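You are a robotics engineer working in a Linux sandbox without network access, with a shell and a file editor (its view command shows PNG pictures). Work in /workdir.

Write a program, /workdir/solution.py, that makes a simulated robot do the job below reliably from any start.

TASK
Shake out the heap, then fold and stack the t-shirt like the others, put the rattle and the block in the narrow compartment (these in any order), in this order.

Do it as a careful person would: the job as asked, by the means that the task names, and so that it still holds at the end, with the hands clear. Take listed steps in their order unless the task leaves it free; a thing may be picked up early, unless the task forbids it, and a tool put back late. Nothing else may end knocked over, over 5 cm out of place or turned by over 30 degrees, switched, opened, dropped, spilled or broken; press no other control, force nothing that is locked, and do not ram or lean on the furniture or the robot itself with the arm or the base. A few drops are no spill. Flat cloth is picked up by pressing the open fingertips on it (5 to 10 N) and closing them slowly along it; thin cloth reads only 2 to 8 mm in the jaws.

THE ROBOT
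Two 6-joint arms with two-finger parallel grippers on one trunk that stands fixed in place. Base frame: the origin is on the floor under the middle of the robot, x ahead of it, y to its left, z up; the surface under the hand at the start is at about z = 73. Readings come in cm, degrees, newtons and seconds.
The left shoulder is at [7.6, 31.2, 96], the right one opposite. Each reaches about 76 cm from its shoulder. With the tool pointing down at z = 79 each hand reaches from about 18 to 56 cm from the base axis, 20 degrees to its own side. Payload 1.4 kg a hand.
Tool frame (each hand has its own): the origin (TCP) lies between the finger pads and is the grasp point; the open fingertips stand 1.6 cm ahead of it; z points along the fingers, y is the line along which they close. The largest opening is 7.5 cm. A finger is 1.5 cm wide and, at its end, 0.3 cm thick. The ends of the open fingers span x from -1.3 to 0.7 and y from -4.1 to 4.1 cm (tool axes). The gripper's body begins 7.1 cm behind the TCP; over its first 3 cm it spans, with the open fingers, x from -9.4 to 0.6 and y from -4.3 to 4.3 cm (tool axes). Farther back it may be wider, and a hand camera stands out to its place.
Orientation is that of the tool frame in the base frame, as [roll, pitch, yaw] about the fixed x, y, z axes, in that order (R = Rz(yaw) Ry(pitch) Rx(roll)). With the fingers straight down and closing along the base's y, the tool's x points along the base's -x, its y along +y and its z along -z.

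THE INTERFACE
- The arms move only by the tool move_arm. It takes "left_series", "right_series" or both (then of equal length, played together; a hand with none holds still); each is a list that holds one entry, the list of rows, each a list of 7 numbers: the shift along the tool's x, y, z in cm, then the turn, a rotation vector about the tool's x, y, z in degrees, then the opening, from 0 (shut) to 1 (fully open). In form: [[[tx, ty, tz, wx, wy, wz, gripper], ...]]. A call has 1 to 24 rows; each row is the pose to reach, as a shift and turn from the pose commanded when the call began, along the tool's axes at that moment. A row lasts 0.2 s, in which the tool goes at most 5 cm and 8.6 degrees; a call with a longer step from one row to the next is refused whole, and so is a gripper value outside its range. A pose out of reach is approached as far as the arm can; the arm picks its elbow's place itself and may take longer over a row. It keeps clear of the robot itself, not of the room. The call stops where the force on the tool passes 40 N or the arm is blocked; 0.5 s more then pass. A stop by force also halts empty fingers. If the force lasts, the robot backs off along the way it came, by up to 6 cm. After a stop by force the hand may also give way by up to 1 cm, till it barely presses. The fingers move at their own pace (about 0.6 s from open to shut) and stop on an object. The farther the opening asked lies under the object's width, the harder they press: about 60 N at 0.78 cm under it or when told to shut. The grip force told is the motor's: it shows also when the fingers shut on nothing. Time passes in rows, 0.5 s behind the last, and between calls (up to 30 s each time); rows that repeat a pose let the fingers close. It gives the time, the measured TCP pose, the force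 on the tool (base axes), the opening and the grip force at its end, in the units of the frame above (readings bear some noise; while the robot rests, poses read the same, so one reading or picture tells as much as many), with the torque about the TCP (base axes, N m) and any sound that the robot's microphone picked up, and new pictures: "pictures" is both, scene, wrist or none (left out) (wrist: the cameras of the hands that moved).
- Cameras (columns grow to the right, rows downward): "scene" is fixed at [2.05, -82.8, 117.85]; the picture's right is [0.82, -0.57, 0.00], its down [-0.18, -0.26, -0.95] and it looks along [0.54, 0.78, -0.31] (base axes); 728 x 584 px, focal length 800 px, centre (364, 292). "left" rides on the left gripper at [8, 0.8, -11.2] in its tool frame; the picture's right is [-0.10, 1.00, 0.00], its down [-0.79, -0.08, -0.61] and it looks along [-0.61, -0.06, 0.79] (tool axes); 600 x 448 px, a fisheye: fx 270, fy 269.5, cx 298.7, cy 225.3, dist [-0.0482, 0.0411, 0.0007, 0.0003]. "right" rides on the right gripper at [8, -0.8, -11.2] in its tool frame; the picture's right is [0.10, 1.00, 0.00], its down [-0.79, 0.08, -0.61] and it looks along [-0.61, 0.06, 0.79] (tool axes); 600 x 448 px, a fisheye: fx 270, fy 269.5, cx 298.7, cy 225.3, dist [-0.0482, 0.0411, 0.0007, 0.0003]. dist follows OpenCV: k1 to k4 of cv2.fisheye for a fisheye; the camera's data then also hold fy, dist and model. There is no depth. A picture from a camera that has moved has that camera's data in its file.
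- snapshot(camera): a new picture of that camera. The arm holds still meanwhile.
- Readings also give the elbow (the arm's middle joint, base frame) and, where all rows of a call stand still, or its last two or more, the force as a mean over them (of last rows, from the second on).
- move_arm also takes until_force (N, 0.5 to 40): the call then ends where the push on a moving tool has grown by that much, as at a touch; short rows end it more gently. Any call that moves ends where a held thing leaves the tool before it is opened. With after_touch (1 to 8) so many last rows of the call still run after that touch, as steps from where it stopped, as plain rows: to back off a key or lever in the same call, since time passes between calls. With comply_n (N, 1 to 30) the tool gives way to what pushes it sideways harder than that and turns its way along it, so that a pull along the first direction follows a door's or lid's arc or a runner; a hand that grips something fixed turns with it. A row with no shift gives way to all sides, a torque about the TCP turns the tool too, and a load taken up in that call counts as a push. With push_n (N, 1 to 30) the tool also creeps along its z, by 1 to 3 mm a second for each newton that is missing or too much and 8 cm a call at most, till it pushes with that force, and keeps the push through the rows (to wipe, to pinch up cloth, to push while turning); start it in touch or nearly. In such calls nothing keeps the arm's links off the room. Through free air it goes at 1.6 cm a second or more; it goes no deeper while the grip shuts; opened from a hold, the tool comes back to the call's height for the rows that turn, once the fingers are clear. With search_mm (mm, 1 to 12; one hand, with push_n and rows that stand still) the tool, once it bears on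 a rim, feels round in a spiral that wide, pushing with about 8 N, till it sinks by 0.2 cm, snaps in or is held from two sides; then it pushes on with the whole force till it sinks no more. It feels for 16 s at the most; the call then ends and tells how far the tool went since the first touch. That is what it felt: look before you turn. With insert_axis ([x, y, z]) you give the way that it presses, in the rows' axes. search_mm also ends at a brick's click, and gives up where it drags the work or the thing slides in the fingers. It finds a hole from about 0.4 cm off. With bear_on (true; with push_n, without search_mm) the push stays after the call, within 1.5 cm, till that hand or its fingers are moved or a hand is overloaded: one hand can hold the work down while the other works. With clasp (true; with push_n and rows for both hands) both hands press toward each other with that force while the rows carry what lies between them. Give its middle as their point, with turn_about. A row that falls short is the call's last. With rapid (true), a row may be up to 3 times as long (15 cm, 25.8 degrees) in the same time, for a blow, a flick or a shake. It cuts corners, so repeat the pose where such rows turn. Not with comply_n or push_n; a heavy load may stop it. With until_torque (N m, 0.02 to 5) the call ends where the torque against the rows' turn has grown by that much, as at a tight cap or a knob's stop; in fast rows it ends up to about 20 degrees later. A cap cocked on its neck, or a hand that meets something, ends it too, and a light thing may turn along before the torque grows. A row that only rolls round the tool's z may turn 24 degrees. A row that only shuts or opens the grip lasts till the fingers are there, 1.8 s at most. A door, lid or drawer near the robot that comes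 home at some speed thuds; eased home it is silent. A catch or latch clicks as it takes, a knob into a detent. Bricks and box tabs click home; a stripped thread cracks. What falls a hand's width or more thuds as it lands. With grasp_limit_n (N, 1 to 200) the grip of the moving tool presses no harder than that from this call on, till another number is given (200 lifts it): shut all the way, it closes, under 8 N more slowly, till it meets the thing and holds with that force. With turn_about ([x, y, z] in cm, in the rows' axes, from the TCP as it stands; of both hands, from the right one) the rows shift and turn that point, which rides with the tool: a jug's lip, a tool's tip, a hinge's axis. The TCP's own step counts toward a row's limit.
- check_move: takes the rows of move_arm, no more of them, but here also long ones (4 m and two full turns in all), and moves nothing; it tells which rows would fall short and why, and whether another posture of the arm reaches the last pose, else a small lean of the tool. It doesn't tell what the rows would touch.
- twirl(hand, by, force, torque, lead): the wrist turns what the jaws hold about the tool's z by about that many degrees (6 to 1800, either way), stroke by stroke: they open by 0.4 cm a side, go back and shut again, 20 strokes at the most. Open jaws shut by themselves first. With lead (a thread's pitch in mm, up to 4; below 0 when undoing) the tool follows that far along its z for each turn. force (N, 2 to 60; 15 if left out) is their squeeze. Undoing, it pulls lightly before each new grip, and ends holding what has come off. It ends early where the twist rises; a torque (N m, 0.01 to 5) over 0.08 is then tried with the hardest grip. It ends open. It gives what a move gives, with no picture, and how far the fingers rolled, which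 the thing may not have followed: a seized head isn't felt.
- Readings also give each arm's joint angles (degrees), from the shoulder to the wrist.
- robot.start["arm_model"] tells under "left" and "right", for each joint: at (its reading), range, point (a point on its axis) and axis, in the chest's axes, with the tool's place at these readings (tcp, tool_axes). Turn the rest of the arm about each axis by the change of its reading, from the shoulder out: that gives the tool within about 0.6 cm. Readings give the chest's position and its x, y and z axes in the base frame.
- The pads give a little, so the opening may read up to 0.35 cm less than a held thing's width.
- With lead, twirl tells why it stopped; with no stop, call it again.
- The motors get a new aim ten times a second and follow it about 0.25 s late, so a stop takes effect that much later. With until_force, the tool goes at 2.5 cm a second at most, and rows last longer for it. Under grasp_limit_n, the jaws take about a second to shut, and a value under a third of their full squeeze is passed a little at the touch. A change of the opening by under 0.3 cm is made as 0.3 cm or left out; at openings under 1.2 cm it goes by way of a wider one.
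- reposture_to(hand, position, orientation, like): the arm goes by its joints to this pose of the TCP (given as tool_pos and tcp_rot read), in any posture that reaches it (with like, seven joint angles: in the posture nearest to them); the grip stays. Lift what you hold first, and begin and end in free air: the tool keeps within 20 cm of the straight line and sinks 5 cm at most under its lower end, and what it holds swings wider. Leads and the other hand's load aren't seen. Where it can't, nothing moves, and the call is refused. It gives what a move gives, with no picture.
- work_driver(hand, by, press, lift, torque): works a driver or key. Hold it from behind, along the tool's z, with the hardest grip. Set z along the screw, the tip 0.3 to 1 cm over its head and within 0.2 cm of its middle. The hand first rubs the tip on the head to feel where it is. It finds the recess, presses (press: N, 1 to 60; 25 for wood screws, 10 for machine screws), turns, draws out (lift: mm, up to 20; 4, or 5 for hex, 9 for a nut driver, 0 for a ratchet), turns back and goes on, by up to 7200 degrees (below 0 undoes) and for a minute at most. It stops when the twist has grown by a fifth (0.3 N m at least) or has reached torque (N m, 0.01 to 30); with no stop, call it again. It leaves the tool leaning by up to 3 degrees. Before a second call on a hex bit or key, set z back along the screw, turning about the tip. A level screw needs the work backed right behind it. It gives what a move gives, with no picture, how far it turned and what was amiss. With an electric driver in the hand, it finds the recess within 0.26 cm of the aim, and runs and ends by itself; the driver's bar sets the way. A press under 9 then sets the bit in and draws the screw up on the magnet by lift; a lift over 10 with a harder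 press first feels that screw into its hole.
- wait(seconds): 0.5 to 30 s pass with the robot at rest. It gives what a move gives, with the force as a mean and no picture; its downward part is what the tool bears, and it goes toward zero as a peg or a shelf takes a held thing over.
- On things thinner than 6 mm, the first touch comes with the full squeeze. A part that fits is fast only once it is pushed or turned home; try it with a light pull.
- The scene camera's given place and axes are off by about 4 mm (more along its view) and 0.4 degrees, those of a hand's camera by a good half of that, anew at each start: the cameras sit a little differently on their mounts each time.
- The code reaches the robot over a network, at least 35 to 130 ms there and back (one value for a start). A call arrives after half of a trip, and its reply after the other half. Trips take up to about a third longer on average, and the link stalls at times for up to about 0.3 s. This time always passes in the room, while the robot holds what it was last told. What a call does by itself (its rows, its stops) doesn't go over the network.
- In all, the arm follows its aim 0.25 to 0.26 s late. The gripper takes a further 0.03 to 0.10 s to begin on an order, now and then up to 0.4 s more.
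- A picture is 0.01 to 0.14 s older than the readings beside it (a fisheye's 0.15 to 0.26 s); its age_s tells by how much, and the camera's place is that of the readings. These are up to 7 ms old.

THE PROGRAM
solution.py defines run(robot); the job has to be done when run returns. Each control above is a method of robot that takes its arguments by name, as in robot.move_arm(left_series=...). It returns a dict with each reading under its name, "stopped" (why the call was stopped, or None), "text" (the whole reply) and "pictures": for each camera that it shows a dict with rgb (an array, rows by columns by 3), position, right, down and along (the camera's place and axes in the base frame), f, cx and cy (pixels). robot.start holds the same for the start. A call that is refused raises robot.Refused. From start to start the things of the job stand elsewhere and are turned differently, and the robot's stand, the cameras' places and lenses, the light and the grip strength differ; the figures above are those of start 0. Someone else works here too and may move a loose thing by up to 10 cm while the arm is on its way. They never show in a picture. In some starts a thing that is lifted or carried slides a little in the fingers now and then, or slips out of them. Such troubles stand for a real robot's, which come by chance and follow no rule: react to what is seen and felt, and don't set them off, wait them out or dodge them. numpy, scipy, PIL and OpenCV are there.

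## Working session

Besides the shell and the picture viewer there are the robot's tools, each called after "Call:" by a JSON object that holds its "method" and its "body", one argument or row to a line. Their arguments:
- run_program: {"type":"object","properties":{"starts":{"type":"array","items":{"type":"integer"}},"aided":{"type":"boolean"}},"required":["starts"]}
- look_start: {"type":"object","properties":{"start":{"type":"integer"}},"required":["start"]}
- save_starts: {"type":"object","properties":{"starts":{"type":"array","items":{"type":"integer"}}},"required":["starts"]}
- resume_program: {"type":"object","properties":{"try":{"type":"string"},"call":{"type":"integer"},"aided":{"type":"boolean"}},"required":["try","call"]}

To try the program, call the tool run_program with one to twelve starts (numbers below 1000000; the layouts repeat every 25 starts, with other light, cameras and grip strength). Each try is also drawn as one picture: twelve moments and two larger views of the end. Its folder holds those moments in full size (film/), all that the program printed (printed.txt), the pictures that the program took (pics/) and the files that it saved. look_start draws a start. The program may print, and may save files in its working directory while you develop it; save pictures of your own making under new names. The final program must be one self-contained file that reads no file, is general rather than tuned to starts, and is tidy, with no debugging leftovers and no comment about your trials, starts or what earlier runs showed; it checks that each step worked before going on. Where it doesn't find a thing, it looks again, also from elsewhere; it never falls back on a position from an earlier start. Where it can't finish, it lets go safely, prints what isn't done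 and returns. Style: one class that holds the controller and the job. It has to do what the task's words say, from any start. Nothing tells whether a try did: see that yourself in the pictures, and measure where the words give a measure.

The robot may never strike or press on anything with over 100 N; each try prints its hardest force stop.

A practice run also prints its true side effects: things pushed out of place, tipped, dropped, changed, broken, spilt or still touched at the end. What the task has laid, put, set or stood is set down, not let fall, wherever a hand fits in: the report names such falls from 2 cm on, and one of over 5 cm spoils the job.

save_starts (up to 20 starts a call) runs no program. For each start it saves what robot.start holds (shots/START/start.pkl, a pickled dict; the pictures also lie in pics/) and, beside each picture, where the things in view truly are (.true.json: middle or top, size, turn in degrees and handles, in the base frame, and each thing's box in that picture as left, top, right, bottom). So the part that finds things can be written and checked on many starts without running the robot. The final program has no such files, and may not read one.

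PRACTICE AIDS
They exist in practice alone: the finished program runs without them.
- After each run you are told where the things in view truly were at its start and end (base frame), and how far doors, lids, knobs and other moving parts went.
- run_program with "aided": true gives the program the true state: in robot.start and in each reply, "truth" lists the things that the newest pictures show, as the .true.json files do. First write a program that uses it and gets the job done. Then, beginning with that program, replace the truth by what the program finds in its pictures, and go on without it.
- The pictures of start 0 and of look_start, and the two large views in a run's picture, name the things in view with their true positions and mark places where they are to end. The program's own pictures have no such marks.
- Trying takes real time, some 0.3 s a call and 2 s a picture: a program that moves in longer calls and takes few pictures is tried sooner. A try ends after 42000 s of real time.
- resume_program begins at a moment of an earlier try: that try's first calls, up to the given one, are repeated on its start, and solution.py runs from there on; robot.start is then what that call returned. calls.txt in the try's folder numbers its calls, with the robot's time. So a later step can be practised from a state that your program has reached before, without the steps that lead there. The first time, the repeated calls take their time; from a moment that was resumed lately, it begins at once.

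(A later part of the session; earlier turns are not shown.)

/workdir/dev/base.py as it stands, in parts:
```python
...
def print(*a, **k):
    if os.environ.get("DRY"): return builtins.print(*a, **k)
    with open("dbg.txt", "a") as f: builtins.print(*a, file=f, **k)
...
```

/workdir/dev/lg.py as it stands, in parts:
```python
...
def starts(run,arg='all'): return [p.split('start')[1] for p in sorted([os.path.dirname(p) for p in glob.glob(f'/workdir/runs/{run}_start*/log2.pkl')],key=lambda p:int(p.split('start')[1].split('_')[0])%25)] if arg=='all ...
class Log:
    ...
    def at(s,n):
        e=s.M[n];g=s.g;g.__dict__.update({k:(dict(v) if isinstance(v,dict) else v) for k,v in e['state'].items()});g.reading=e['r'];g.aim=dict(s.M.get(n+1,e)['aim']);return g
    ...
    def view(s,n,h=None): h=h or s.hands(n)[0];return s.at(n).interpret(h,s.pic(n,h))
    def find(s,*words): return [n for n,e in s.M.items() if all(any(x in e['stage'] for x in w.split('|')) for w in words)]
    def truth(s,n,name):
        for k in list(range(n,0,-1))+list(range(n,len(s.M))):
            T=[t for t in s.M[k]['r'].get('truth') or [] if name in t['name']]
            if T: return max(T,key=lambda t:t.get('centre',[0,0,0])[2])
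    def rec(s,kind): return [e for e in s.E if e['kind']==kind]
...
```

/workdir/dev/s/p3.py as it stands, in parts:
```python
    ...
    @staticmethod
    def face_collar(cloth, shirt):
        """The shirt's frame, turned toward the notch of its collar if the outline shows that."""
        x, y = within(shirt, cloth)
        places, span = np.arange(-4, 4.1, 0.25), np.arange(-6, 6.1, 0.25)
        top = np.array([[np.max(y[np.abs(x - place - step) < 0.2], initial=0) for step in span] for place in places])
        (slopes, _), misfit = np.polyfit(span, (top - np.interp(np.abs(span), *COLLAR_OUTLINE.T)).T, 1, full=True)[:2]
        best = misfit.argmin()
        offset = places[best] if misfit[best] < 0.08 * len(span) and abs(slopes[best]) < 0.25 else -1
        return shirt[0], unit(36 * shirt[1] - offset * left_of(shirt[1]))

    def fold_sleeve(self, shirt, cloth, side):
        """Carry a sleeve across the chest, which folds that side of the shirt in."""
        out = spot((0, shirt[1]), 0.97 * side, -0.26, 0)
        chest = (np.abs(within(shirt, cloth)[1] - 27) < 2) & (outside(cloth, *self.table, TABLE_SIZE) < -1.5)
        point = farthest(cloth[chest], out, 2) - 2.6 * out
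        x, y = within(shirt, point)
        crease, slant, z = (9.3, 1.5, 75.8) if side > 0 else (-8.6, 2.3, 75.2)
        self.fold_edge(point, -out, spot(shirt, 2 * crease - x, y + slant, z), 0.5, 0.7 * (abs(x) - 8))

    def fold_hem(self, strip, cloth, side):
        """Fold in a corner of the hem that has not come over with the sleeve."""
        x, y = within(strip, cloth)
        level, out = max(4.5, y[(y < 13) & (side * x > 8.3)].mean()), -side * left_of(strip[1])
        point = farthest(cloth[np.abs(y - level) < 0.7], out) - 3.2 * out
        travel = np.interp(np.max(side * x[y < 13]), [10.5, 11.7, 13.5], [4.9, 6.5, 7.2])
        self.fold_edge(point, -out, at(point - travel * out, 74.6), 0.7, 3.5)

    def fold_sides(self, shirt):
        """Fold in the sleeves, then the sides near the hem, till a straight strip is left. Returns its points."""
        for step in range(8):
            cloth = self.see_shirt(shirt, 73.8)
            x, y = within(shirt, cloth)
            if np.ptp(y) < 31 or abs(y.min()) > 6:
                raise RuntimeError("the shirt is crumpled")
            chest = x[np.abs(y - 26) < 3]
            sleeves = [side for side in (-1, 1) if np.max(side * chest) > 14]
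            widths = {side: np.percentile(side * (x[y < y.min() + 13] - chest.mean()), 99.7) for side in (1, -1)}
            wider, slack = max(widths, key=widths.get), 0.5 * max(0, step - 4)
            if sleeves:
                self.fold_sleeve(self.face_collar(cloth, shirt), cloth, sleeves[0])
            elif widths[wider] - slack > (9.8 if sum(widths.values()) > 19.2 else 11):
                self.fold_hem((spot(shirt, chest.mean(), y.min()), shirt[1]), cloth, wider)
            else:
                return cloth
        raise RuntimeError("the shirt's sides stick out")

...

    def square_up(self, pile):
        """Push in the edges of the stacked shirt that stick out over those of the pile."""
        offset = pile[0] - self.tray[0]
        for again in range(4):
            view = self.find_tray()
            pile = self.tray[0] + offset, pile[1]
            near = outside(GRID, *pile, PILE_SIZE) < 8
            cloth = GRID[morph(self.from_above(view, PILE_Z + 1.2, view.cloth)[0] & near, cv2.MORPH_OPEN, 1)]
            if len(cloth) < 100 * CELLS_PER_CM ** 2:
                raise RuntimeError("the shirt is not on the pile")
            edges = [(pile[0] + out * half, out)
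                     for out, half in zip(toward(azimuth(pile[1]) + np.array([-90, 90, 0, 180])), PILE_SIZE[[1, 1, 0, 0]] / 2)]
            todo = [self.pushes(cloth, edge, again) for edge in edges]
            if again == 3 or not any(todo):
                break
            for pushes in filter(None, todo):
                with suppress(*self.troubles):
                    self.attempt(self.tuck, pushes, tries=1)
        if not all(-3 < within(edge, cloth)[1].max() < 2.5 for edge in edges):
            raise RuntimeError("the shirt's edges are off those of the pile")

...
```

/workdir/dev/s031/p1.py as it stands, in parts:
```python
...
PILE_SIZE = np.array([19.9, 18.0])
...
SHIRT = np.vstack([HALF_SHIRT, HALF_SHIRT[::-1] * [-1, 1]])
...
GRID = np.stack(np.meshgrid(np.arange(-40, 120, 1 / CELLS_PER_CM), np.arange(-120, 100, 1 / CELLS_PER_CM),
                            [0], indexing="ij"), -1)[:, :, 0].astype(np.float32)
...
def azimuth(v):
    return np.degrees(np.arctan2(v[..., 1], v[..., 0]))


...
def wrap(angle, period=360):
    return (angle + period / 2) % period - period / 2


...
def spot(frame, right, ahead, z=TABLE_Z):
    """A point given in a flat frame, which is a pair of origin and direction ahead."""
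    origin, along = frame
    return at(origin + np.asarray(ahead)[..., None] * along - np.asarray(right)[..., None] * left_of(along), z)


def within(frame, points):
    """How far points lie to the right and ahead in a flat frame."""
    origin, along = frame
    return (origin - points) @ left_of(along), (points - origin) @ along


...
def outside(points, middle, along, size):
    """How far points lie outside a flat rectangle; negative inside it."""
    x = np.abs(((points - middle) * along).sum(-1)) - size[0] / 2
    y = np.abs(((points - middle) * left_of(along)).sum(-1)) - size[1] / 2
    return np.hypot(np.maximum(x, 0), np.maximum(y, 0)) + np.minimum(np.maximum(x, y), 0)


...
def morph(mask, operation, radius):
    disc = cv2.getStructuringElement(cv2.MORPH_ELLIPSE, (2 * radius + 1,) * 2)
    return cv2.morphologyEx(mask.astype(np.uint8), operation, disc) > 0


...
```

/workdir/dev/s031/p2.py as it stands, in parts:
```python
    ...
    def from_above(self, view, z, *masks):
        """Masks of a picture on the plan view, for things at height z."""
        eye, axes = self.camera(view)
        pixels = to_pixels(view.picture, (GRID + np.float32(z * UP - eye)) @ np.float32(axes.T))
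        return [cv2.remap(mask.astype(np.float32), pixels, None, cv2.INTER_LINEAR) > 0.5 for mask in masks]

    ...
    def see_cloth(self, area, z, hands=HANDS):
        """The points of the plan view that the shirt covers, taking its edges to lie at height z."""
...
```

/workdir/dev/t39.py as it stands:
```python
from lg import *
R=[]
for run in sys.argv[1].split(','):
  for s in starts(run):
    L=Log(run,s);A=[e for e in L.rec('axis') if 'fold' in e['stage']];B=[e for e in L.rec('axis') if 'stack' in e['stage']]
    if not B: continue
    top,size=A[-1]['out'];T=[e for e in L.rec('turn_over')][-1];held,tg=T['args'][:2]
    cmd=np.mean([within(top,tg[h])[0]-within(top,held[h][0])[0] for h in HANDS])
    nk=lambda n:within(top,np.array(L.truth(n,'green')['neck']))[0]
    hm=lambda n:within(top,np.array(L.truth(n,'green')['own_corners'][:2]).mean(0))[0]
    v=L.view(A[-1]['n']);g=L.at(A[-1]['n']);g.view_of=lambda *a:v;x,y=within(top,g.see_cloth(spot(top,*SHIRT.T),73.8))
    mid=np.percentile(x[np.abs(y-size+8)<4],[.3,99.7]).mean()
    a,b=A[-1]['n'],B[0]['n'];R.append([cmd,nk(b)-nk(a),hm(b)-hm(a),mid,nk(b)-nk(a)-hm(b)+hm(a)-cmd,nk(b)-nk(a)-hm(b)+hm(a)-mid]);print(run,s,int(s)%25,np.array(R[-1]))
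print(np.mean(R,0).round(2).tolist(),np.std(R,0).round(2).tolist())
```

View /tmp/v.png

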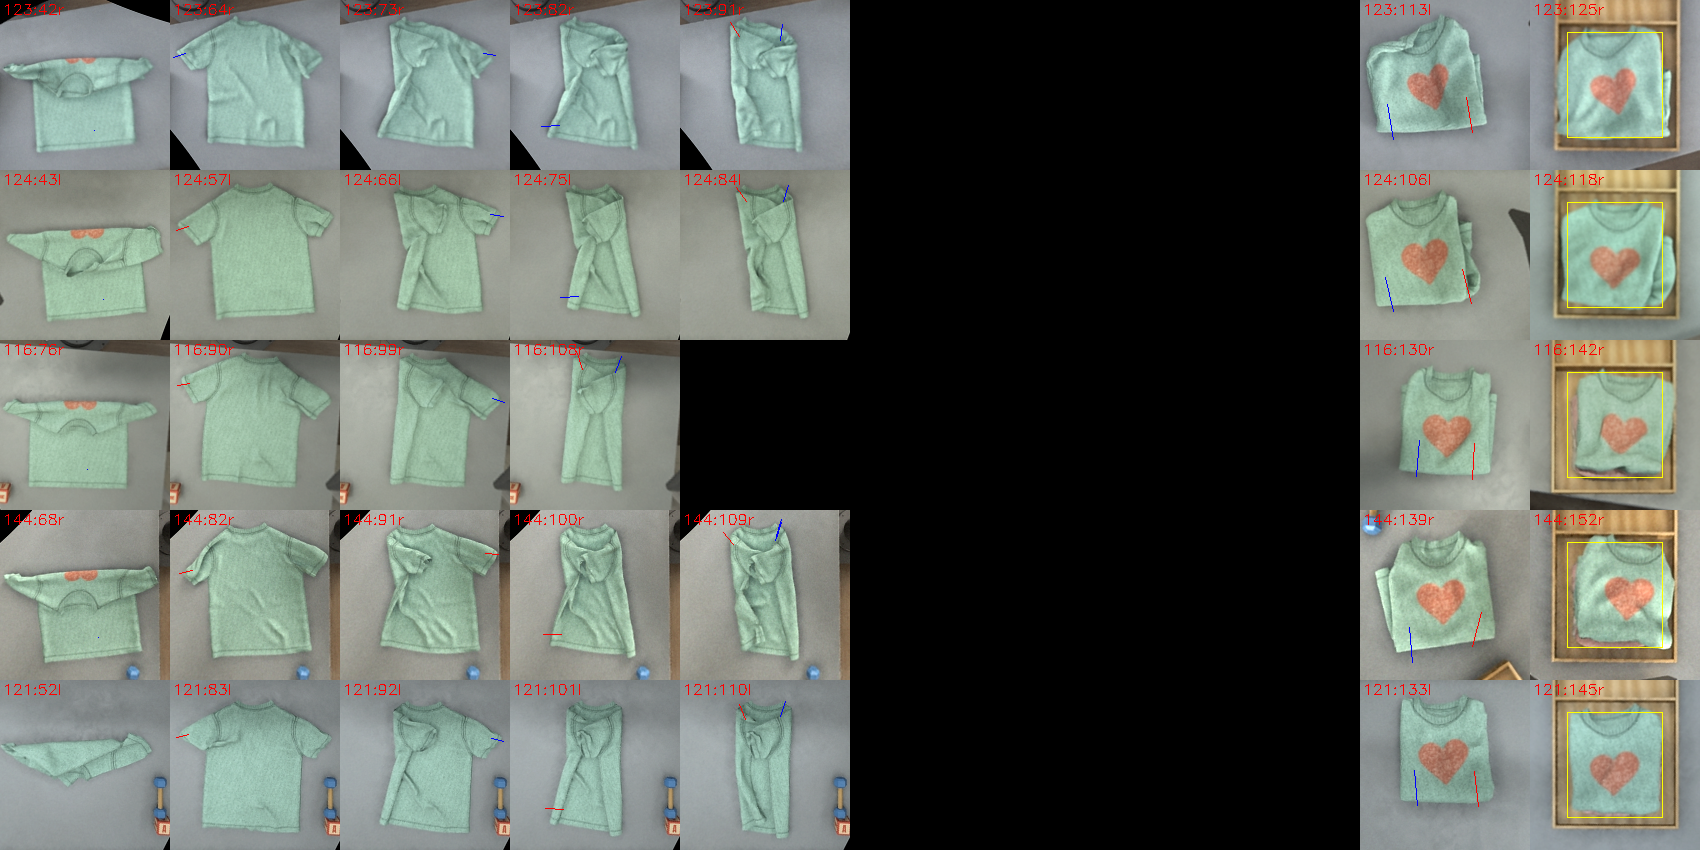

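```bash
cd /workdir/dev; cat t26.py; cat t30.py; python hf.py 031 | cut -c1-220; python t39.py 031; python t26.py 031:124 031:144 031:123
```

```text
"""half fold in pictures: strip with grips, wrist views when shut and when laid over, scene, bundle"""
from lg import *
rows=[];W=300
for a in sys.argv[1:]:
    run,s=a.split(':');L=Log(run,s);e=[e for e in L.rec('axis') if 'fold' in e['stage']][-1];top,size=e['out'];n=e['n']
    p=[e for e in L.rec('pinch') if e['stage'][-1:]==['fold'] or e['stage'][-2:]==['fold','pinch_end']][-1];t=[e for e in L.rec('turn_over') if e['stage'][-1]=='fold'][-1]
    im,px=L.top(n,(spot(top,0,8),top[1]),74,13,W)
    for h,(tip,rot) in p['out'].items(): cv2.line(im,px(tip+rot[:,1]*2.44),px(tip-rot[:,1]*2.44),(0,0,255) if h=='left' else (255,0,0),1)
    def w(n,c):
        while c not in L.M[n]['r']['pictures']: n-=1
        I=L.pic(n,c)['rgb'];I=I[60:400,130:470] if c!='scene' else I
        if c=='scene':
            P=L.pic(n,c);X=np.mean([L.at(n).measured(h) for h in HANDS],0);r=(X-P['position'])@np.array([P['right'],P['down'],P['along']]).T;u=r[:2]/r[2]*P['f']+[P['cx'],P['cy']]
            k=int(36*P['f']/r[2]);I=cv2.getRectSubPix(I,(k,k),tuple(map(float,u)))
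        return cv2.resize(I,(W,W))
    b=[e for e in L.rec('axis') if 'stack' in e['stage']][0]
    rows.append([im,w(p['n'],'left'),w(p['n'],'right'),w(t['n'],'left'),w(t['n'],'right'),w(t['n'],'scene'),L.top(b['n'],(spot(top,0,size-9),top[1]),75,15,W)[0]])
sheet(rows)
"""t30.py run:start...: looks during smoothing and folding, larger, with the pinches that follow"""
from lg import *
rows=[];W=250
for a in sys.argv[1:]:
    run,s=a.split(':');L=Log(run,s);ns=[n for n in L.find('look','see_shirt|see_bundle') if n+1 not in L.find('look')];sh=L.rec('align')[-1]['out'];row=[]
    for n,m in zip(ns,ns[1:]+[9999]):
        im,px=L.top(n,(spot(sh,0,19),sh[1]),73.8,27,W)
        for p in L.rec('pinch'):
            if n<p['n']<m:
                for h,(tip,rot) in p['out'].items(): k=rot[:,1]*p['args'][1]*JAWS/2;cv2.line(im,px(tip+k),px(tip-k),(0,0,255) if h=='left' else (255,0,0),1)
        for p in L.rec('turn_over'):
            if n<p['n']<m:
                for h,t in p['args'][1].items(): cv2.circle(im,px(t),2,(255,255,0),-1)
        row.append(im)
    rows.append(row[-8:])
sheet(rows)
031 126 len 38.8 n[-1.2  1.8] x2 w0.25/0.34 rel[-2.1 -2.2] | over f[ 0.5 -4.5] rel[-2.5 -1.7] | rls[-0.1  6.8] end[-2.   0.6] dhem[-1.5 -0.7] crease 18.8 size 20.1
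031 127 len 40.3 n[0.4 1.8] x1 w0.26/0.26 rel[ 0.3 -2.7] | over f[ 0.7 -5.3] rel[ 0.9 -2.3] | rls[0.1 8.3] end[1.7 0.7] dhem[ 0.4 -1.4] crease 19.3 size 20.9
031 108 len 41.2 n[-1.1  1.6] x1 w0.25/0.34 rel[-1.  -2.4] | over f[ 1.  -5.7] rel[-1.3 -2.4] | rls[-0.3  9. ] end[-0.5  0.9] dhem[-0.8 -1.1] crease 19.3 size 20.7
031 133 len 38.2 n[-0.1  1.7] x1 w0.28/0.29 rel[ 0.2 -2. ] | over f[ 0.3 -4.1] rel[-0.2 -2.1] | rls[0.1 7.8] end[0.2 1.7] dhem[-0.  -1.2] crease 17.7 size 20.5
031 110 len 38.1 n[-0.1  1.4] x1 w0.26/0.32 rel[ 0.9 -1.9] | over f[ 0.4 -4. ] rel[ 0.9 -2. ] | rls[-0.2  8.8] end[1.1 2.8] dhem[ 0.1 -1.2] crease 17.2 size 20.6
031 113 len 39.7 n[-0.1  1.6] x1 w0.24/0.32 rel[ 0.3 -2.1] | over f[ 0.6 -4.8] rel[ 0.  -2.3] | rls[0.3 0.8] end[ 1.  -6.2] dhem[-0.4 -0.9] crease 18.1 size 18.2
031 116 len 39.9 n[-1.   1.9] x1 w0.19/0.32 rel[-0.7 -2.3] | over f[ 0.5 -4.8] rel[-0.4 -1.7] | rls[-0.1  7.4] end[-0.1  0.9] dhem[-0.2 -1.3] crease 19.0 size 20.4
031 144 len 41.3 n[-0.5  2.2] x3 w0.17/0.29 rel[ 0.9 -3.5] | over f[ 1.7 -5.8] rel[ 1.3 -3.9] | rls[-0.6  9.6] end[ 2.4 -0.1] dhem[-3.4 -2.1] crease 21.0 size 21.6
031 120 len 40.2 n[-0.2  1.6] x1 w0.25/0.31 rel[ 0.4 -2.2] | over f[ 1.4 -4.9] rel[-0.  -2.5] | rls[0.2 9.6] end[1.6 2.3] dhem[-2.  -0.6] crease 18.5 size 20.3
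031 121 len 40.3 n[-0.7  1.5] x1 w0.32/0.36 rel[-0.5 -2.2] | over f[ 1.  -5.2] rel[-0.8 -1.5] | rls[-0.5  6.3] end[-0.3 -0.4] dhem[-0.1 -1.4] crease 20.0 size 20.8
031 123 len 41.7 n[-2.5  2.6] x1 w0.4/0.25 rel[-1.9 -2.8] | over f[ 0.5 -7.1] rel[-0.3 -2.5] | rls[-0.7 10.1] end[-0.6  0.5] dhem[-4.  -0.9] crease 20.6 size 21.8
031 124 len 41.6 n[0.2 2.5] x1 w0.21/0.29 rel[ 0.7 -2.1] | over f[ 0.7 -6.1] rel[ 1.7 -2. ] | rls[-0.3  7.9] end[ 2.1 -0.2] dhem[-0.3 -1. ] crease 20.9 size 21.8
031 126 1 [ 0.4 -0.8 -1.5 -0.1  0.2  0.7]
031 127 2 [ 0.9  1.2  0.4  0.4 -0.   0.4]
031 108 8 [ 1.1  0.6 -0.8  0.6  0.4  0.8]
031 133 8 [ 0.3  0.4 -0.  -0.1  0.1  0.5]
031 110 10 [0.7 1.2 0.1 0.2 0.4 0.9]
031 113 13 [ 0.9  1.1 -0.4  0.4  0.5  1.1]
031 116 16 [ 0.8  1.  -0.2  0.4  0.4  0.8]
031 144 19 [ 1.5  2.9 -3.4  1.   4.8  5.3]
031 120 20 [ 1.6  1.8 -2.   1.1  2.2  2.7]
031 121 21 [ 0.9  0.4 -0.1  0.5 -0.5 -0. ]
031 123 23 [ 1.5  1.9 -4.   1.1  4.5  4.9]
031 124 24 [ 1.5  1.9 -0.3  1.   0.7  1.1]
[1.0, 1.13, -1.02, 0.54, 1.15, 1.6] [0.41, 0.92, 1.37, 0.42, 1.68, 1.68]
```

View /tmp/v.png

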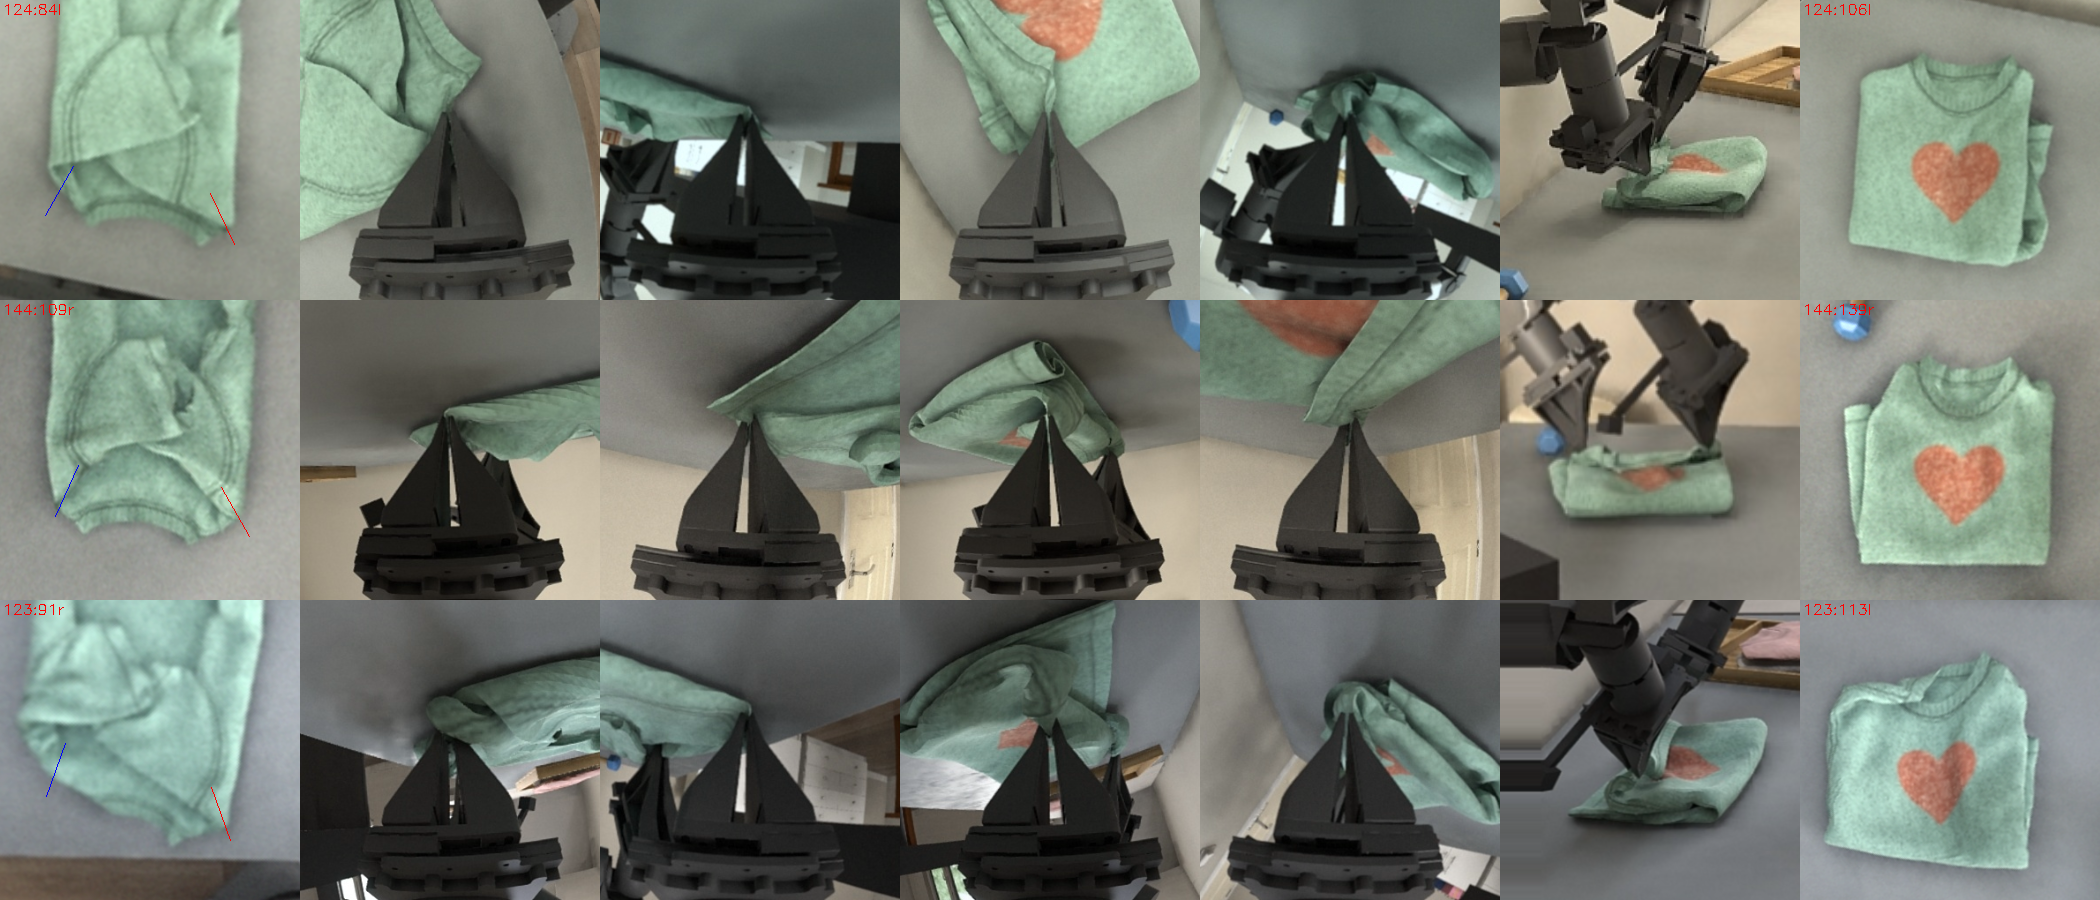

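```bash
cd /workdir/dev; cat > t40.py <<'E'
"""flap widths at the hem before the half fold, their change through it, and the widths of strip, bundle and stack"""
from lg import *
R=[]
for run in sys.argv[1].split(','):
  for s in starts(run):
    L=Log(run,s);A=[e for e in L.rec('axis') if 'fold' in e['stage']];B=[e for e in L.rec('axis') if 'stack' in e['stage']];Q=L.find('look','square_up')
    if not B or not Q: continue
    top,size=A[-1]['out'];a,b=A[-1]['n'],B[0]['n'];sh=L.rec('align')[-1]['out']
    def cloth(n,z): v=L.view(n);g=L.at(n);g.view_of=lambda *a:v;return g.see_cloth(spot(top,*SHIRT.T),z)
    x,y=within(top,cloth(a,73.8));C=lambda n:np.array(within(top,np.array(L.truth(n,'green')['own_corners'][:2])))
    c0,c1=C(a),C(b);E=np.percentile(x[np.abs(y-size+5)<1],[.3,99.7]);flap=(c0[0]-E)*[1,-1]
    wid=[np.ptp(x[np.abs(y-l)<1.5]) for l in (8,14,20,26,size-6)]
    f=B[0]['out'][0];bx,by=within(f,cloth(b,74.5));bw=np.ptp(np.percentile(bx,[.1,99.9]))
    pile=L.rec('stack')[-1]['args'][1];v=L.view(Q[0]);g=L.at(Q[0]);c=GRID[morph(g.from_above(v,78.6,v.cloth)[0]&(outside(GRID,*pile,PILE_SIZE)<8),cv2.MORPH_OPEN,1)];sw=np.ptp(np.percentile(within(pile,c)[0],[.1,99.9]))
    H=''.join('LR'[int(within(top,list(p['out'].values())[0][0])[0]>0)] for p in L.rec('pinch') if 'fold_hem' in p['stage'])
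    R.append((bw,f"{run}:{s:<3} {H:2} turn {wrap(azimuth(-top[1])-azimuth(sh[1])):5.1f} len {size:.1f} w {np.array(wid)} flap {flap} moved {(c1[0]-c0[0])*[1,-1]} bundle {bw:.1f} stack {sw:.1f}"))
R.sort();[print(r[1]) for r in R[::-1]]
E
python t40.py 027,028,029,030,031 | sed 's/  */ /g'
```

```text
031:144 R turn 4.2 len 41.3 w [17.8 17.9 17.8 18. 17.4] flap [3.9 5.9] moved [-3.9 2.8] bundle 21.4 stack 18.7
031:123 R turn 10.4 len 41.7 w [19.5 20.1 20.3 19.8 18.5] flap [2.9 6.1] moved [-6.3 1.7] bundle 21.0 stack 21.5
029:86 turn -0.1 len 39.2 w [16.5 16.3 16.3 17.3 18.5] flap [2.7 2.7] moved [ 0.4 -1.4] bundle 20.6 stack 22.4
031:124 R turn 6.8 len 41.6 w [16.3 16.3 15.8 16.1 16.6] flap [3.1 4.3] moved [-0.4 0.1] bundle 20.5 stack 21.5
029:90 R turn 6.2 len 39.9 w [17.1 17.1 16.5 16.5 17.5] flap [-0.2 6.1] moved [-2.1 1.7] bundle 19.5 stack 21.1
031:113 turn 2.9 len 39.7 w [17. 16.5 16.5 17.2 17.5] flap [5.1 1.9] moved [-0.7 0.1] bundle 19.4 stack 19.8
030:114 R turn 4.1 len 39.8 w [17. 16.7 16.3 15.8 15.7] flap [2.5 5.1] moved [-0.7 -0.2] bundle 19.4 stack 19.6
029:75 turn -1.4 len 38.6 w [17. 17.2 17.6 18.1 19. ] flap [2.6 2.3] moved [0.2 0.5] bundle 19.2 stack 20.0
027:101 turn 0.1 len 39.8 w [16.9 16.6 16.4 17.4 18.7] flap [4.2 3.4] moved [-0.6 -0.2] bundle 19.0 stack 19.0
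030:103 R turn 4.3 len 40.6 w [16.3 16. 16.8 18.3 17.5] flap [4.2 5. ] moved [0. 0.2] bundle 19.0 stack 19.0
030:111 R turn 3.3 len 40.4 w [17.4 16.7 16.5 17.2 16.1] flap [5. 5.6] moved [-0.9 0.4] bundle 18.9 stack 19.8
028:62 R turn 6.5 len 40.9 w [16.3 16.3 16.8 17.6 17.3] flap [2.7 4.1] moved [0.3 0.1] bundle 18.8 stack 20.1
031:126 LR turn 4.6 len 38.8 w [17.9 17.5 17.3 16.6 15.5] flap [6.8 3.5] moved [-0.6 2.4] bundle 18.7 stack 19.8
028:61 R turn 1.6 len 40.6 w [17.7 17.4 16.5 15.8 15.7] flap [3.7 5.8] moved [-1.4 0.4] bundle 18.4 stack 18.9
029:62 R turn 2.0 len 38.3 w [18.2 16.9 15.1 14.6 14.6] flap [4.1 4.5] moved [-1. 0.6] bundle 18.4 stack 19.7
028:99 turn 2.5 len 39.7 w [17.5 17. 17.3 18. 18.6] flap [2.8 2.5] moved [0.1 0.3] bundle 18.3 stack 18.7
027:322 LR turn 2.4 len 37.0 w [17.3 17.3 17.3 17.8 16.8] flap [1.9 1.3] moved [-0.2 -0.2] bundle 18.3 stack 19.9
030:105 R turn 4.5 len 40.4 w [17.3 17.2 17.1 17.1 15.6] flap [2.3 7.6] moved [0.3 0. ] bundle 18.2 stack 18.9
029:87 R turn 5.9 len 41.3 w [14.8 15.3 15.3 15.8 16.5] flap [2.5 6.9] moved [ 0.8 -0.1] bundle 18.2 stack 19.8
029:93 turn 1.2 len 39.2 w [17.1 16.6 16.8 17.3 17.9] flap [4.2 2.9] moved [-0.3 -0. ] bundle 18.2 stack 19.2
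031:110 L turn -0.5 len 38.1 w [17. 16.6 15.5 15. 15.3] flap [7.8 2.9] moved [0.2 0. ] bundle 18.1 stack 20.2
030:104 turn -1.2 len 38.7 w [17.4 16.9 16.4 17.3 18. ] flap [6.1 2.1] moved [-0.3 -0.2] bundle 18.1 stack 19.8
029:92 R turn 2.7 len 40.0 w [17.8 16.9 16. 15.7 15.5] flap [1.7 6. ] moved [-0. 0.5] bundle 18.0 stack 18.8
028:78 R turn 3.1 len 38.8 w [17.3 16.3 16.8 17. 15.8] flap [3. 5.6] moved [-0. 0.7] bundle 18.0 stack 19.8
027:98 RL turn 2.0 len 39.1 w [16.7 16.6 17. 16.5 15.1] flap [5.7 6.6] moved [-0.4 0.3] bundle 18.0 stack 17.5
027:57 RL turn -2.7 len 39.0 w [16.6 16.8 16.9 17.5 16.4] flap [4. 5.5] moved [0.8 0.2] bundle 17.9 stack 19.0
029:91 L turn 0.3 len 38.4 w [16. 16. 16.8 17.8 17.8] flap [6.3 2.1] moved [-0.6 0.7] bundle 17.8 stack 19.1
031:120 R turn 6.8 len 40.2 w [16.5 16.5 16.6 16.5 16.5] flap [3.1 6. ] moved [-3.1 1. ] bundle 17.8 stack 18.6
031:116 turn 0.9 len 39.9 w [15.8 15.6 16.3 16.8 17.7] flap [2.2 1.5] moved [-0.1 0.3] bundle 17.7 stack 18.6
030:112 R turn 3.0 len 39.7 w [15.6 15.8 16.3 17.1 16.3] flap [4.1 6.5] moved [-0. 0.1] bundle 17.7 stack 19.2
030:118 RL turn 0.8 len 38.7 w [16.1 16.3 16.9 17.1 16.3] flap [5.4 7.2] moved [ 0.2 -0.1] bundle 17.7 stack 19.2
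030:107 R turn 3.5 len 39.4 w [16.2 15.1 15.8 16.1 15.7] flap [5.4 5.8] moved [-0.2 -0. ] bundle 17.6 stack 18.5
031:133 L turn -0.7 len 38.2 w [17.3 16.6 16. 14.6 13.7] flap [6. 2.5] moved [-0.6 -0.6] bundle 17.6 stack 19.0
027:68 R turn 3.7 len 39.4 w [15.7 15.7 16.6 17.2 17.3] flap [1.6 6. ] moved [0.5 0.6] bundle 17.6 stack 18.4
029:322 LR turn 4.4 len 36.8 w [15.9 15.8 16.5 16.6 15.1] flap [6.3 6.3] moved [ 1.1 -0.4] bundle 17.6 stack 19.7
028:177 R turn 2.5 len 39.3 w [16.3 16. 15.3 15.3 15.5] flap [4.7 5.7] moved [-1.7 0.2] bundle 17.5 stack 19.1
027:119 R turn 5.5 len 41.6 w [16.5 16.8 16. 15.4 14.8] flap [3.9 4. ] moved [-1.7 1.4] bundle 17.5 stack 18.4
031:121 R turn 4.7 len 40.3 w [16.6 16.3 15.8 15. 14.3] flap [3.7 7.3] moved [-0.5 -0.3] bundle 17.4 stack 17.4
027:88 R turn -0.9 len 40.1 w [16.6 16.4 15.9 15.1 14.2] flap [4.4 6.9] moved [-0.6 -0.5] bundle 17.4 stack 17.7
030:117 R turn 4.4 len 39.7 w [16.5 16.5 16.5 16.5 16.8] flap [3.5 6.3] moved [-0.9 -0.2] bundle 17.3 stack 18.7
028:80 R turn 3.3 len 40.3 w [16.4 16.2 16.1 16.8 15.8] flap [3.9 6.3] moved [0.4 0.2] bundle 17.3 stack 18.3
031:108 R turn 4.1 len 41.2 w [17.4 16.6 15.4 15.6 15.1] flap [3.4 6.9] moved [-0.8 0.8] bundle 17.2 stack 18.3
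031:127 R turn 3.6 len 40.3 w [17. 17.1 17. 15.8 15.1] flap [3. 5.2] moved [ 0.7 -0.1] bundle 17.2 stack 18.4
028:322 R turn 4.7 len 39.2 w [17. 16. 15.8 16. 15.3] flap [4.8 6.1] moved [-0.9 0.2] bundle 17.2 stack 19.9
029:83 LR turn 1.0 len 39.3 w [17. 16.1 14.9 14.4 13.7] flap [5.2 6.4] moved [0.2 1.1] bundle 17.1 stack 19.0
030:100 RL turn 3.1 len 38.9 w [16.3 16.5 17. 16.8 15.3] flap [5.4 6.3] moved [0.3 1. ] bundle 17.1 stack 18.7
027:89 R turn 1.8 len 40.9 w [16.1 15.9 16. 15.4 14.4] flap [2.5 7.5] moved [-0.6 0.6] bundle 17.1 stack 17.0
029:85 LR turn -6.3 len 39.6 w [17.5 17.3 16. 14.8 12.8] flap [6.4 5.9] moved [-1.9 1.8] bundle 17.0 stack 18.9
030:115 R turn 6.7 len 40.8 w [16.2 16.4 16.3 14.9 14.9] flap [4.5 4.2] moved [0.1 0.4] bundle 17.0 stack 19.5
029:82 R turn 4.2 len 40.0 w [15.6 15.4 15.5 15.4 15.5] flap [3. 5.7] moved [0.3 0.9] bundle 16.9 stack 18.2
028:75 L turn -0.5 len 38.8 w [16.2 16.1 16.3 16.4 15.8] flap [5.4 2.5] moved [1.1 0. ] bundle 16.8 stack 17.6
028:67 R turn 2.7 len 39.9 w [15.6 16. 15.8 15.1 14.8] flap [4.2 5.7] moved [-0.8 0.8] bundle 16.6 stack 17.5
028:79 R turn 1.3 len 40.2 w [16.5 16.1 15.8 16.5 15.4] flap [5.3 6.7] moved [-2.3 0.2] bundle 16.6 stack 18.3
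027:177 RL turn -1.3 len 36.6 w [15.7 15.5 15.1 15. 14.6] flap [3.6 3.9] moved [0.7 0.9] bundle 16.5 stack 16.7
027:61 RL turn -1.4 len 36.7 w [16.3 16. 15.8 15.3 14.9] flap [4.1 3.5] moved [ 0.3 -0. ] bundle 15.9 stack 16.1
```

```bash
cd /workdir/dev; cat > t41.py <<'E'
"""true neck and hem positions (shirt frame) at each look of fold_sides, and the chest's edges"""
from lg import *
R=[];D=[]
for run in sys.argv[1].split(','):
  for s in starts(run):
    L=Log(run,s);B=[e for e in L.rec('axis') if 'stack' in e['stage']]
    if not B: continue
    sh=L.rec('align')[-1]['out'];looks=L.find('look','fold_sides');ns=[n for n in looks if n+1 not in looks][:3]
    def cloth(n,z): v=L.view(n);g=L.at(n);g.view_of=lambda *a:v;return g.see_cloth(spot(sh,*SHIRT.T),z)
    T=[L.truth(n,'green') for n in ns];nk=np.array([within(sh,np.array(t['neck'])) for t in T]);P=[p for p in L.rec('turn_over') if 'fold_sleeve' in p['stage']][:2]
    F=[p['out'] for p in L.rec('face_collar')][:2]
    g=[np.array(within(f,list(p['args'][0].values())[0][0])) for p,f in zip(P,F)];hands=''.join(list(p['args'][0])[0][0] for p in P)
    x,y=within(sh,cloth(ns[2],73.8));E=lambda l:np.percentile(x[np.abs(y-l)<.7],[0,100])
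    fc=[within(sh,spot(f,0,36))[0] for f in F]
    r=np.r_[nk[:,0],fc,g[0],g[1],E(29)-nk[2,0],E(20),E(5)];D.append(r)
    R.append((r[2]-r[1],f"{run}:{s:<3} {hands} neck {r[:3]} est {r[3:5]} grips {r[5:7]}{r[7:9]} y29-neck {r[9:11]} y20 {r[11:13]} y5 {r[13:15]}"))
R.sort();[print(r[1]) for r in R];print(np.mean(D,0),np.std(D,0),sep='\n')
E
python t41.py 029,030,031 | sed 's/  */ /g'
```

```text
031:127 rl neck [-0. -1.4 -1.2] est [ 0.2 -1.2] grips [-22. 27.1][21.7 26.9] y29-neck [-7.5 9.6] y20 [-8.6 8.2] y5 [-10.7 9.3]
029:322 rl neck [-0. -0.9 -0.7] est [-0.5 -1. ] grips [-21. 27.1][20.9 26.9] y29-neck [-7.7 7.8] y20 [-7.7 7.1] y5 [-12.5 12.5]
031:123 ll neck [-0.8 -1.4 -1.2] est [-1. -1.] grips [-21.2 27.3][19.6 25.6] y29-neck [-8.9 10.8] y20 [-9.5 10. ] y5 [-14.1 11.5]
031:110 rr neck [-0.4 -1.6 -1.4] est [-1. -2.] grips [-20.5 27.5][20.5 26.2] y29-neck [-7.9 9. ] y20 [-8.6 8.5] y5 [-10.5 10.4]
029:92 ll neck [-0.1 -0.6 -0.3] est [-0.5 -1. ] grips [-20.1 26.8][21.6 26.2] y29-neck [-9.7 8. ] y20 [-9. 7.5] y5 [-12.1 8.6]
029:62 ll neck [-0.5 -1.3 -0.8] est [-0.7 -1.5] grips [-20.7 25.7][21.9 26.5] y29-neck [-9.3 8.5] y20 [-9.5 7.4] y5 [-11.2 8.3]
030:114 rl neck [-0.5 -1.4 -0.9] est [-0.5 -1.5] grips [-21. 26.9][22.1 26.4] y29-neck [-7.7 9.2] y20 [-8. 8.4] y5 [-10.3 9.6]
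030:111 rl neck [-0.4 -1.4 -0.8] est [-0.5 -1.5] grips [-21.7 27.6][22.3 27.1] y29-neck [-7.6 9.4] y20 [-7.3 8.4] y5 [-13.6 9.2]
030:105 rl neck [-0.4 -0.6 -0. ] est [-0.5 -0.5] grips [-20.9 27.2][20.8 25.9] y29-neck [-8.3 9.1] y20 [-7.8 8.8] y5 [-13. 9.4]
029:90 rr neck [-1.3 -2. -1.4] est [-0.7 -1.5] grips [-20.5 27.5][21.5 26.5] y29-neck [-8.2 8.9] y20 [-8.5 7.9] y5 [-14.4 10.7]
031:133 rr neck [-1.1 -2.3 -1.7] est [-1. -2.2] grips [-20.2 27.9][22.1 26.7] y29-neck [-8.4 8.9] y20 [-9.4 7.5] y5 [-10.7 8.7]
030:107 rl neck [-1. -1.8 -1.1] est [-1. -2.] grips [-21.4 27.1][22.1 26.9] y29-neck [-6.9 8.8] y20 [-7. 7.8] y5 [-12.7 8.6]
031:124 rl neck [-0.5 -2.1 -1.4] est [-0.2 -1.7] grips [-21.9 27.5][21.8 26.6] y29-neck [-6.4 10. ] y20 [-6.7 8.8] y5 [-10.9 10. ]
031:120 rr neck [-1.4 -2.8 -2. ] est [-1. -2.5] grips [-20.9 27.5][21.8 26.7] y29-neck [-7.3 9.3] y20 [-8.4 7.9] y5 [-14.2 9.9]
031:108 rr neck [-0.8 -1.6 -0.9] est [-1. -1.7] grips [-20.3 26.1][21.8 26.3] y29-neck [-9.2 8.3] y20 [-9.8 7.5] y5 [-11.9 8.9]
031:121 rl neck [-0.7 -1.1 -0.3] est [-1. -1.2] grips [-20.5 27.1][22.5 26.7] y29-neck [-8.4 8.2] y20 [-8.1 7.9] y5 [-11.4 9.2]
030:103 rl neck [-1.2 -1.7 -0.9] est [-0.5 -1.2] grips [-21.2 27. ][21.8 26.7] y29-neck [-7.4 9. ] y20 [-7.1 8.3] y5 [-14. 9.7]
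031:126 ll neck [-1.7 -1.5 -0.7] est [-1. -2.] grips [-18.3 27.1][21.8 26.4] y29-neck [-9.5 8.3] y20 [-8.8 7.5] y5 [-13.7 13.1]
029:87 rl neck [-0.6 -1.5 -0.6] est [-0.5 -1.5] grips [-21.8 27.8][22. 26.5] y29-neck [-7.1 7.8] y20 [-7.1 7.8] y5 [-13.2 9.4]
030:117 rl neck [-0.5 -1.6 -0.7] est [-0.2 -1.2] grips [-20.8 26.6][22.2 26.3] y29-neck [-6.7 9.9] y20 [-7.1 8.7] y5 [-11.8 10.2]
030:115 rr neck [-1.1 -2.4 -1.5] est [-1. -2.2] grips [-20.6 27.8][22.2 27.1] y29-neck [-7.8 8.7] y20 [-8.5 7.8] y5 [-11. 9.]
031:144 rr neck [-1.5 -1.9 -0.8] est [-1.2 -1.5] grips [-19.1 26.4][21.5 27. ] y29-neck [-8.7 9.3] y20 [-9.2 8.7] y5 [-14.9 9.9]
030:112 rl neck [-1.1 -2. -0.9] est [-0.7 -1.5] grips [-21.4 27.2][21.6 26.5] y29-neck [-6.4 8.9] y20 [-7.2 8.6] y5 [-13.2 9.3]
029:93 rl neck [-0.6 -1. 0.1] est [-0.5 -0.7] grips [-21.2 27. ][21.9 26.5] y29-neck [-9. 8.] y20 [-8.6 8.2] y5 [-8.9 8.9]
031:116 rl neck [1.3 0.8 1.9] est [1. 0.5] grips [-21.2 27.2][21.7 26.1] y29-neck [-8.6 7.2] y20 [-7.1 8.7] y5 [-7.6 9.6]
030:100 rl neck [ 0.3 -0.2 0.9] est [-0.5 -1. ] grips [-21.1 27.3][21.8 26.6] y29-neck [-9. 7.] y20 [-8. 7.8] y5 [-13.4 13.4]
029:82 rl neck [-0.6 -1.6 -0.5] est [-0.7 -1.7] grips [-21.4 26.8][21.9 26.6] y29-neck [-7.6 7.9] y20 [-7.2 7.5] y5 [-12.6 8.5]
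029:91 rl neck [-1.1 -1.8 -0.4] est [-1.5 -2.2] grips [-20.5 26.7][22.5 26.4] y29-neck [-8.6 7.2] y20 [-9. 7.] y5 [-10. 11.]
031:113 rr neck [-2. -2.2 -0.7] est [-1.5 -1.7] grips [-20.6 27.7][20.4 26.8] y29-neck [-7.9 9.1] y20 [-8.2 8.1] y5 [-8.3 9.1]
030:118 rl neck [-0.4 -1. 0.5] est [-0.5 -0.7] grips [-21.5 27.2][21.8 26.9] y29-neck [-7.9 8.1] y20 [-7.4 8.1] y5 [-12.5 12.5]
029:75 ll neck [-0.5 -1.2 0.3] est [-0.7 -1.5] grips [-21.1 26.9][22.3 27. ] y29-neck [-9.5 7.6] y20 [-9.6 7.7] y5 [-10.9 8.1]
029:85 rr neck [-1.3 -1.8 -0.2] est [-1. -1.5] grips [-20.3 27.4][19.6 26.7] y29-neck [-9. 8.4] y20 [-9.3 8.1] y5 [-11. 12.2]
029:86 rl neck [-0.2 -1.3 0.3] est [-0.5 -1.5] grips [-21.6 27.5][21.9 26.8] y29-neck [-8.8 7.7] y20 [-7.7 7.8] y5 [-10.4 8.1]
029:83 rr neck [-1.3 -2.3 -0.7] est [-1.2 -2.2] grips [-20.8 26.3][21.2 26.4] y29-neck [-8.7 8.2] y20 [-9.6 7.2] y5 [-11.4 13.3]
030:104 rr neck [-0.6 -1.6 0.2] est [-0.2 -1.2] grips [-21.1 27.6][18.8 26.7] y29-neck [-8.5 8.8] y20 [-8.3 8. ] y5 [-9.9 8.1]
[ -0.7 -1.5 -0.6 -0.7 -1.5 -20.9 27.1 21.5 26.6 -8.2 8.6 -8.3 8. -11.8 9.9]
[0.6 0.7 0.8 0.5 0.6 0.7 0.5 0.8 0.3 0.9 0.8 0.9 0.6 1.7 1.5]
```

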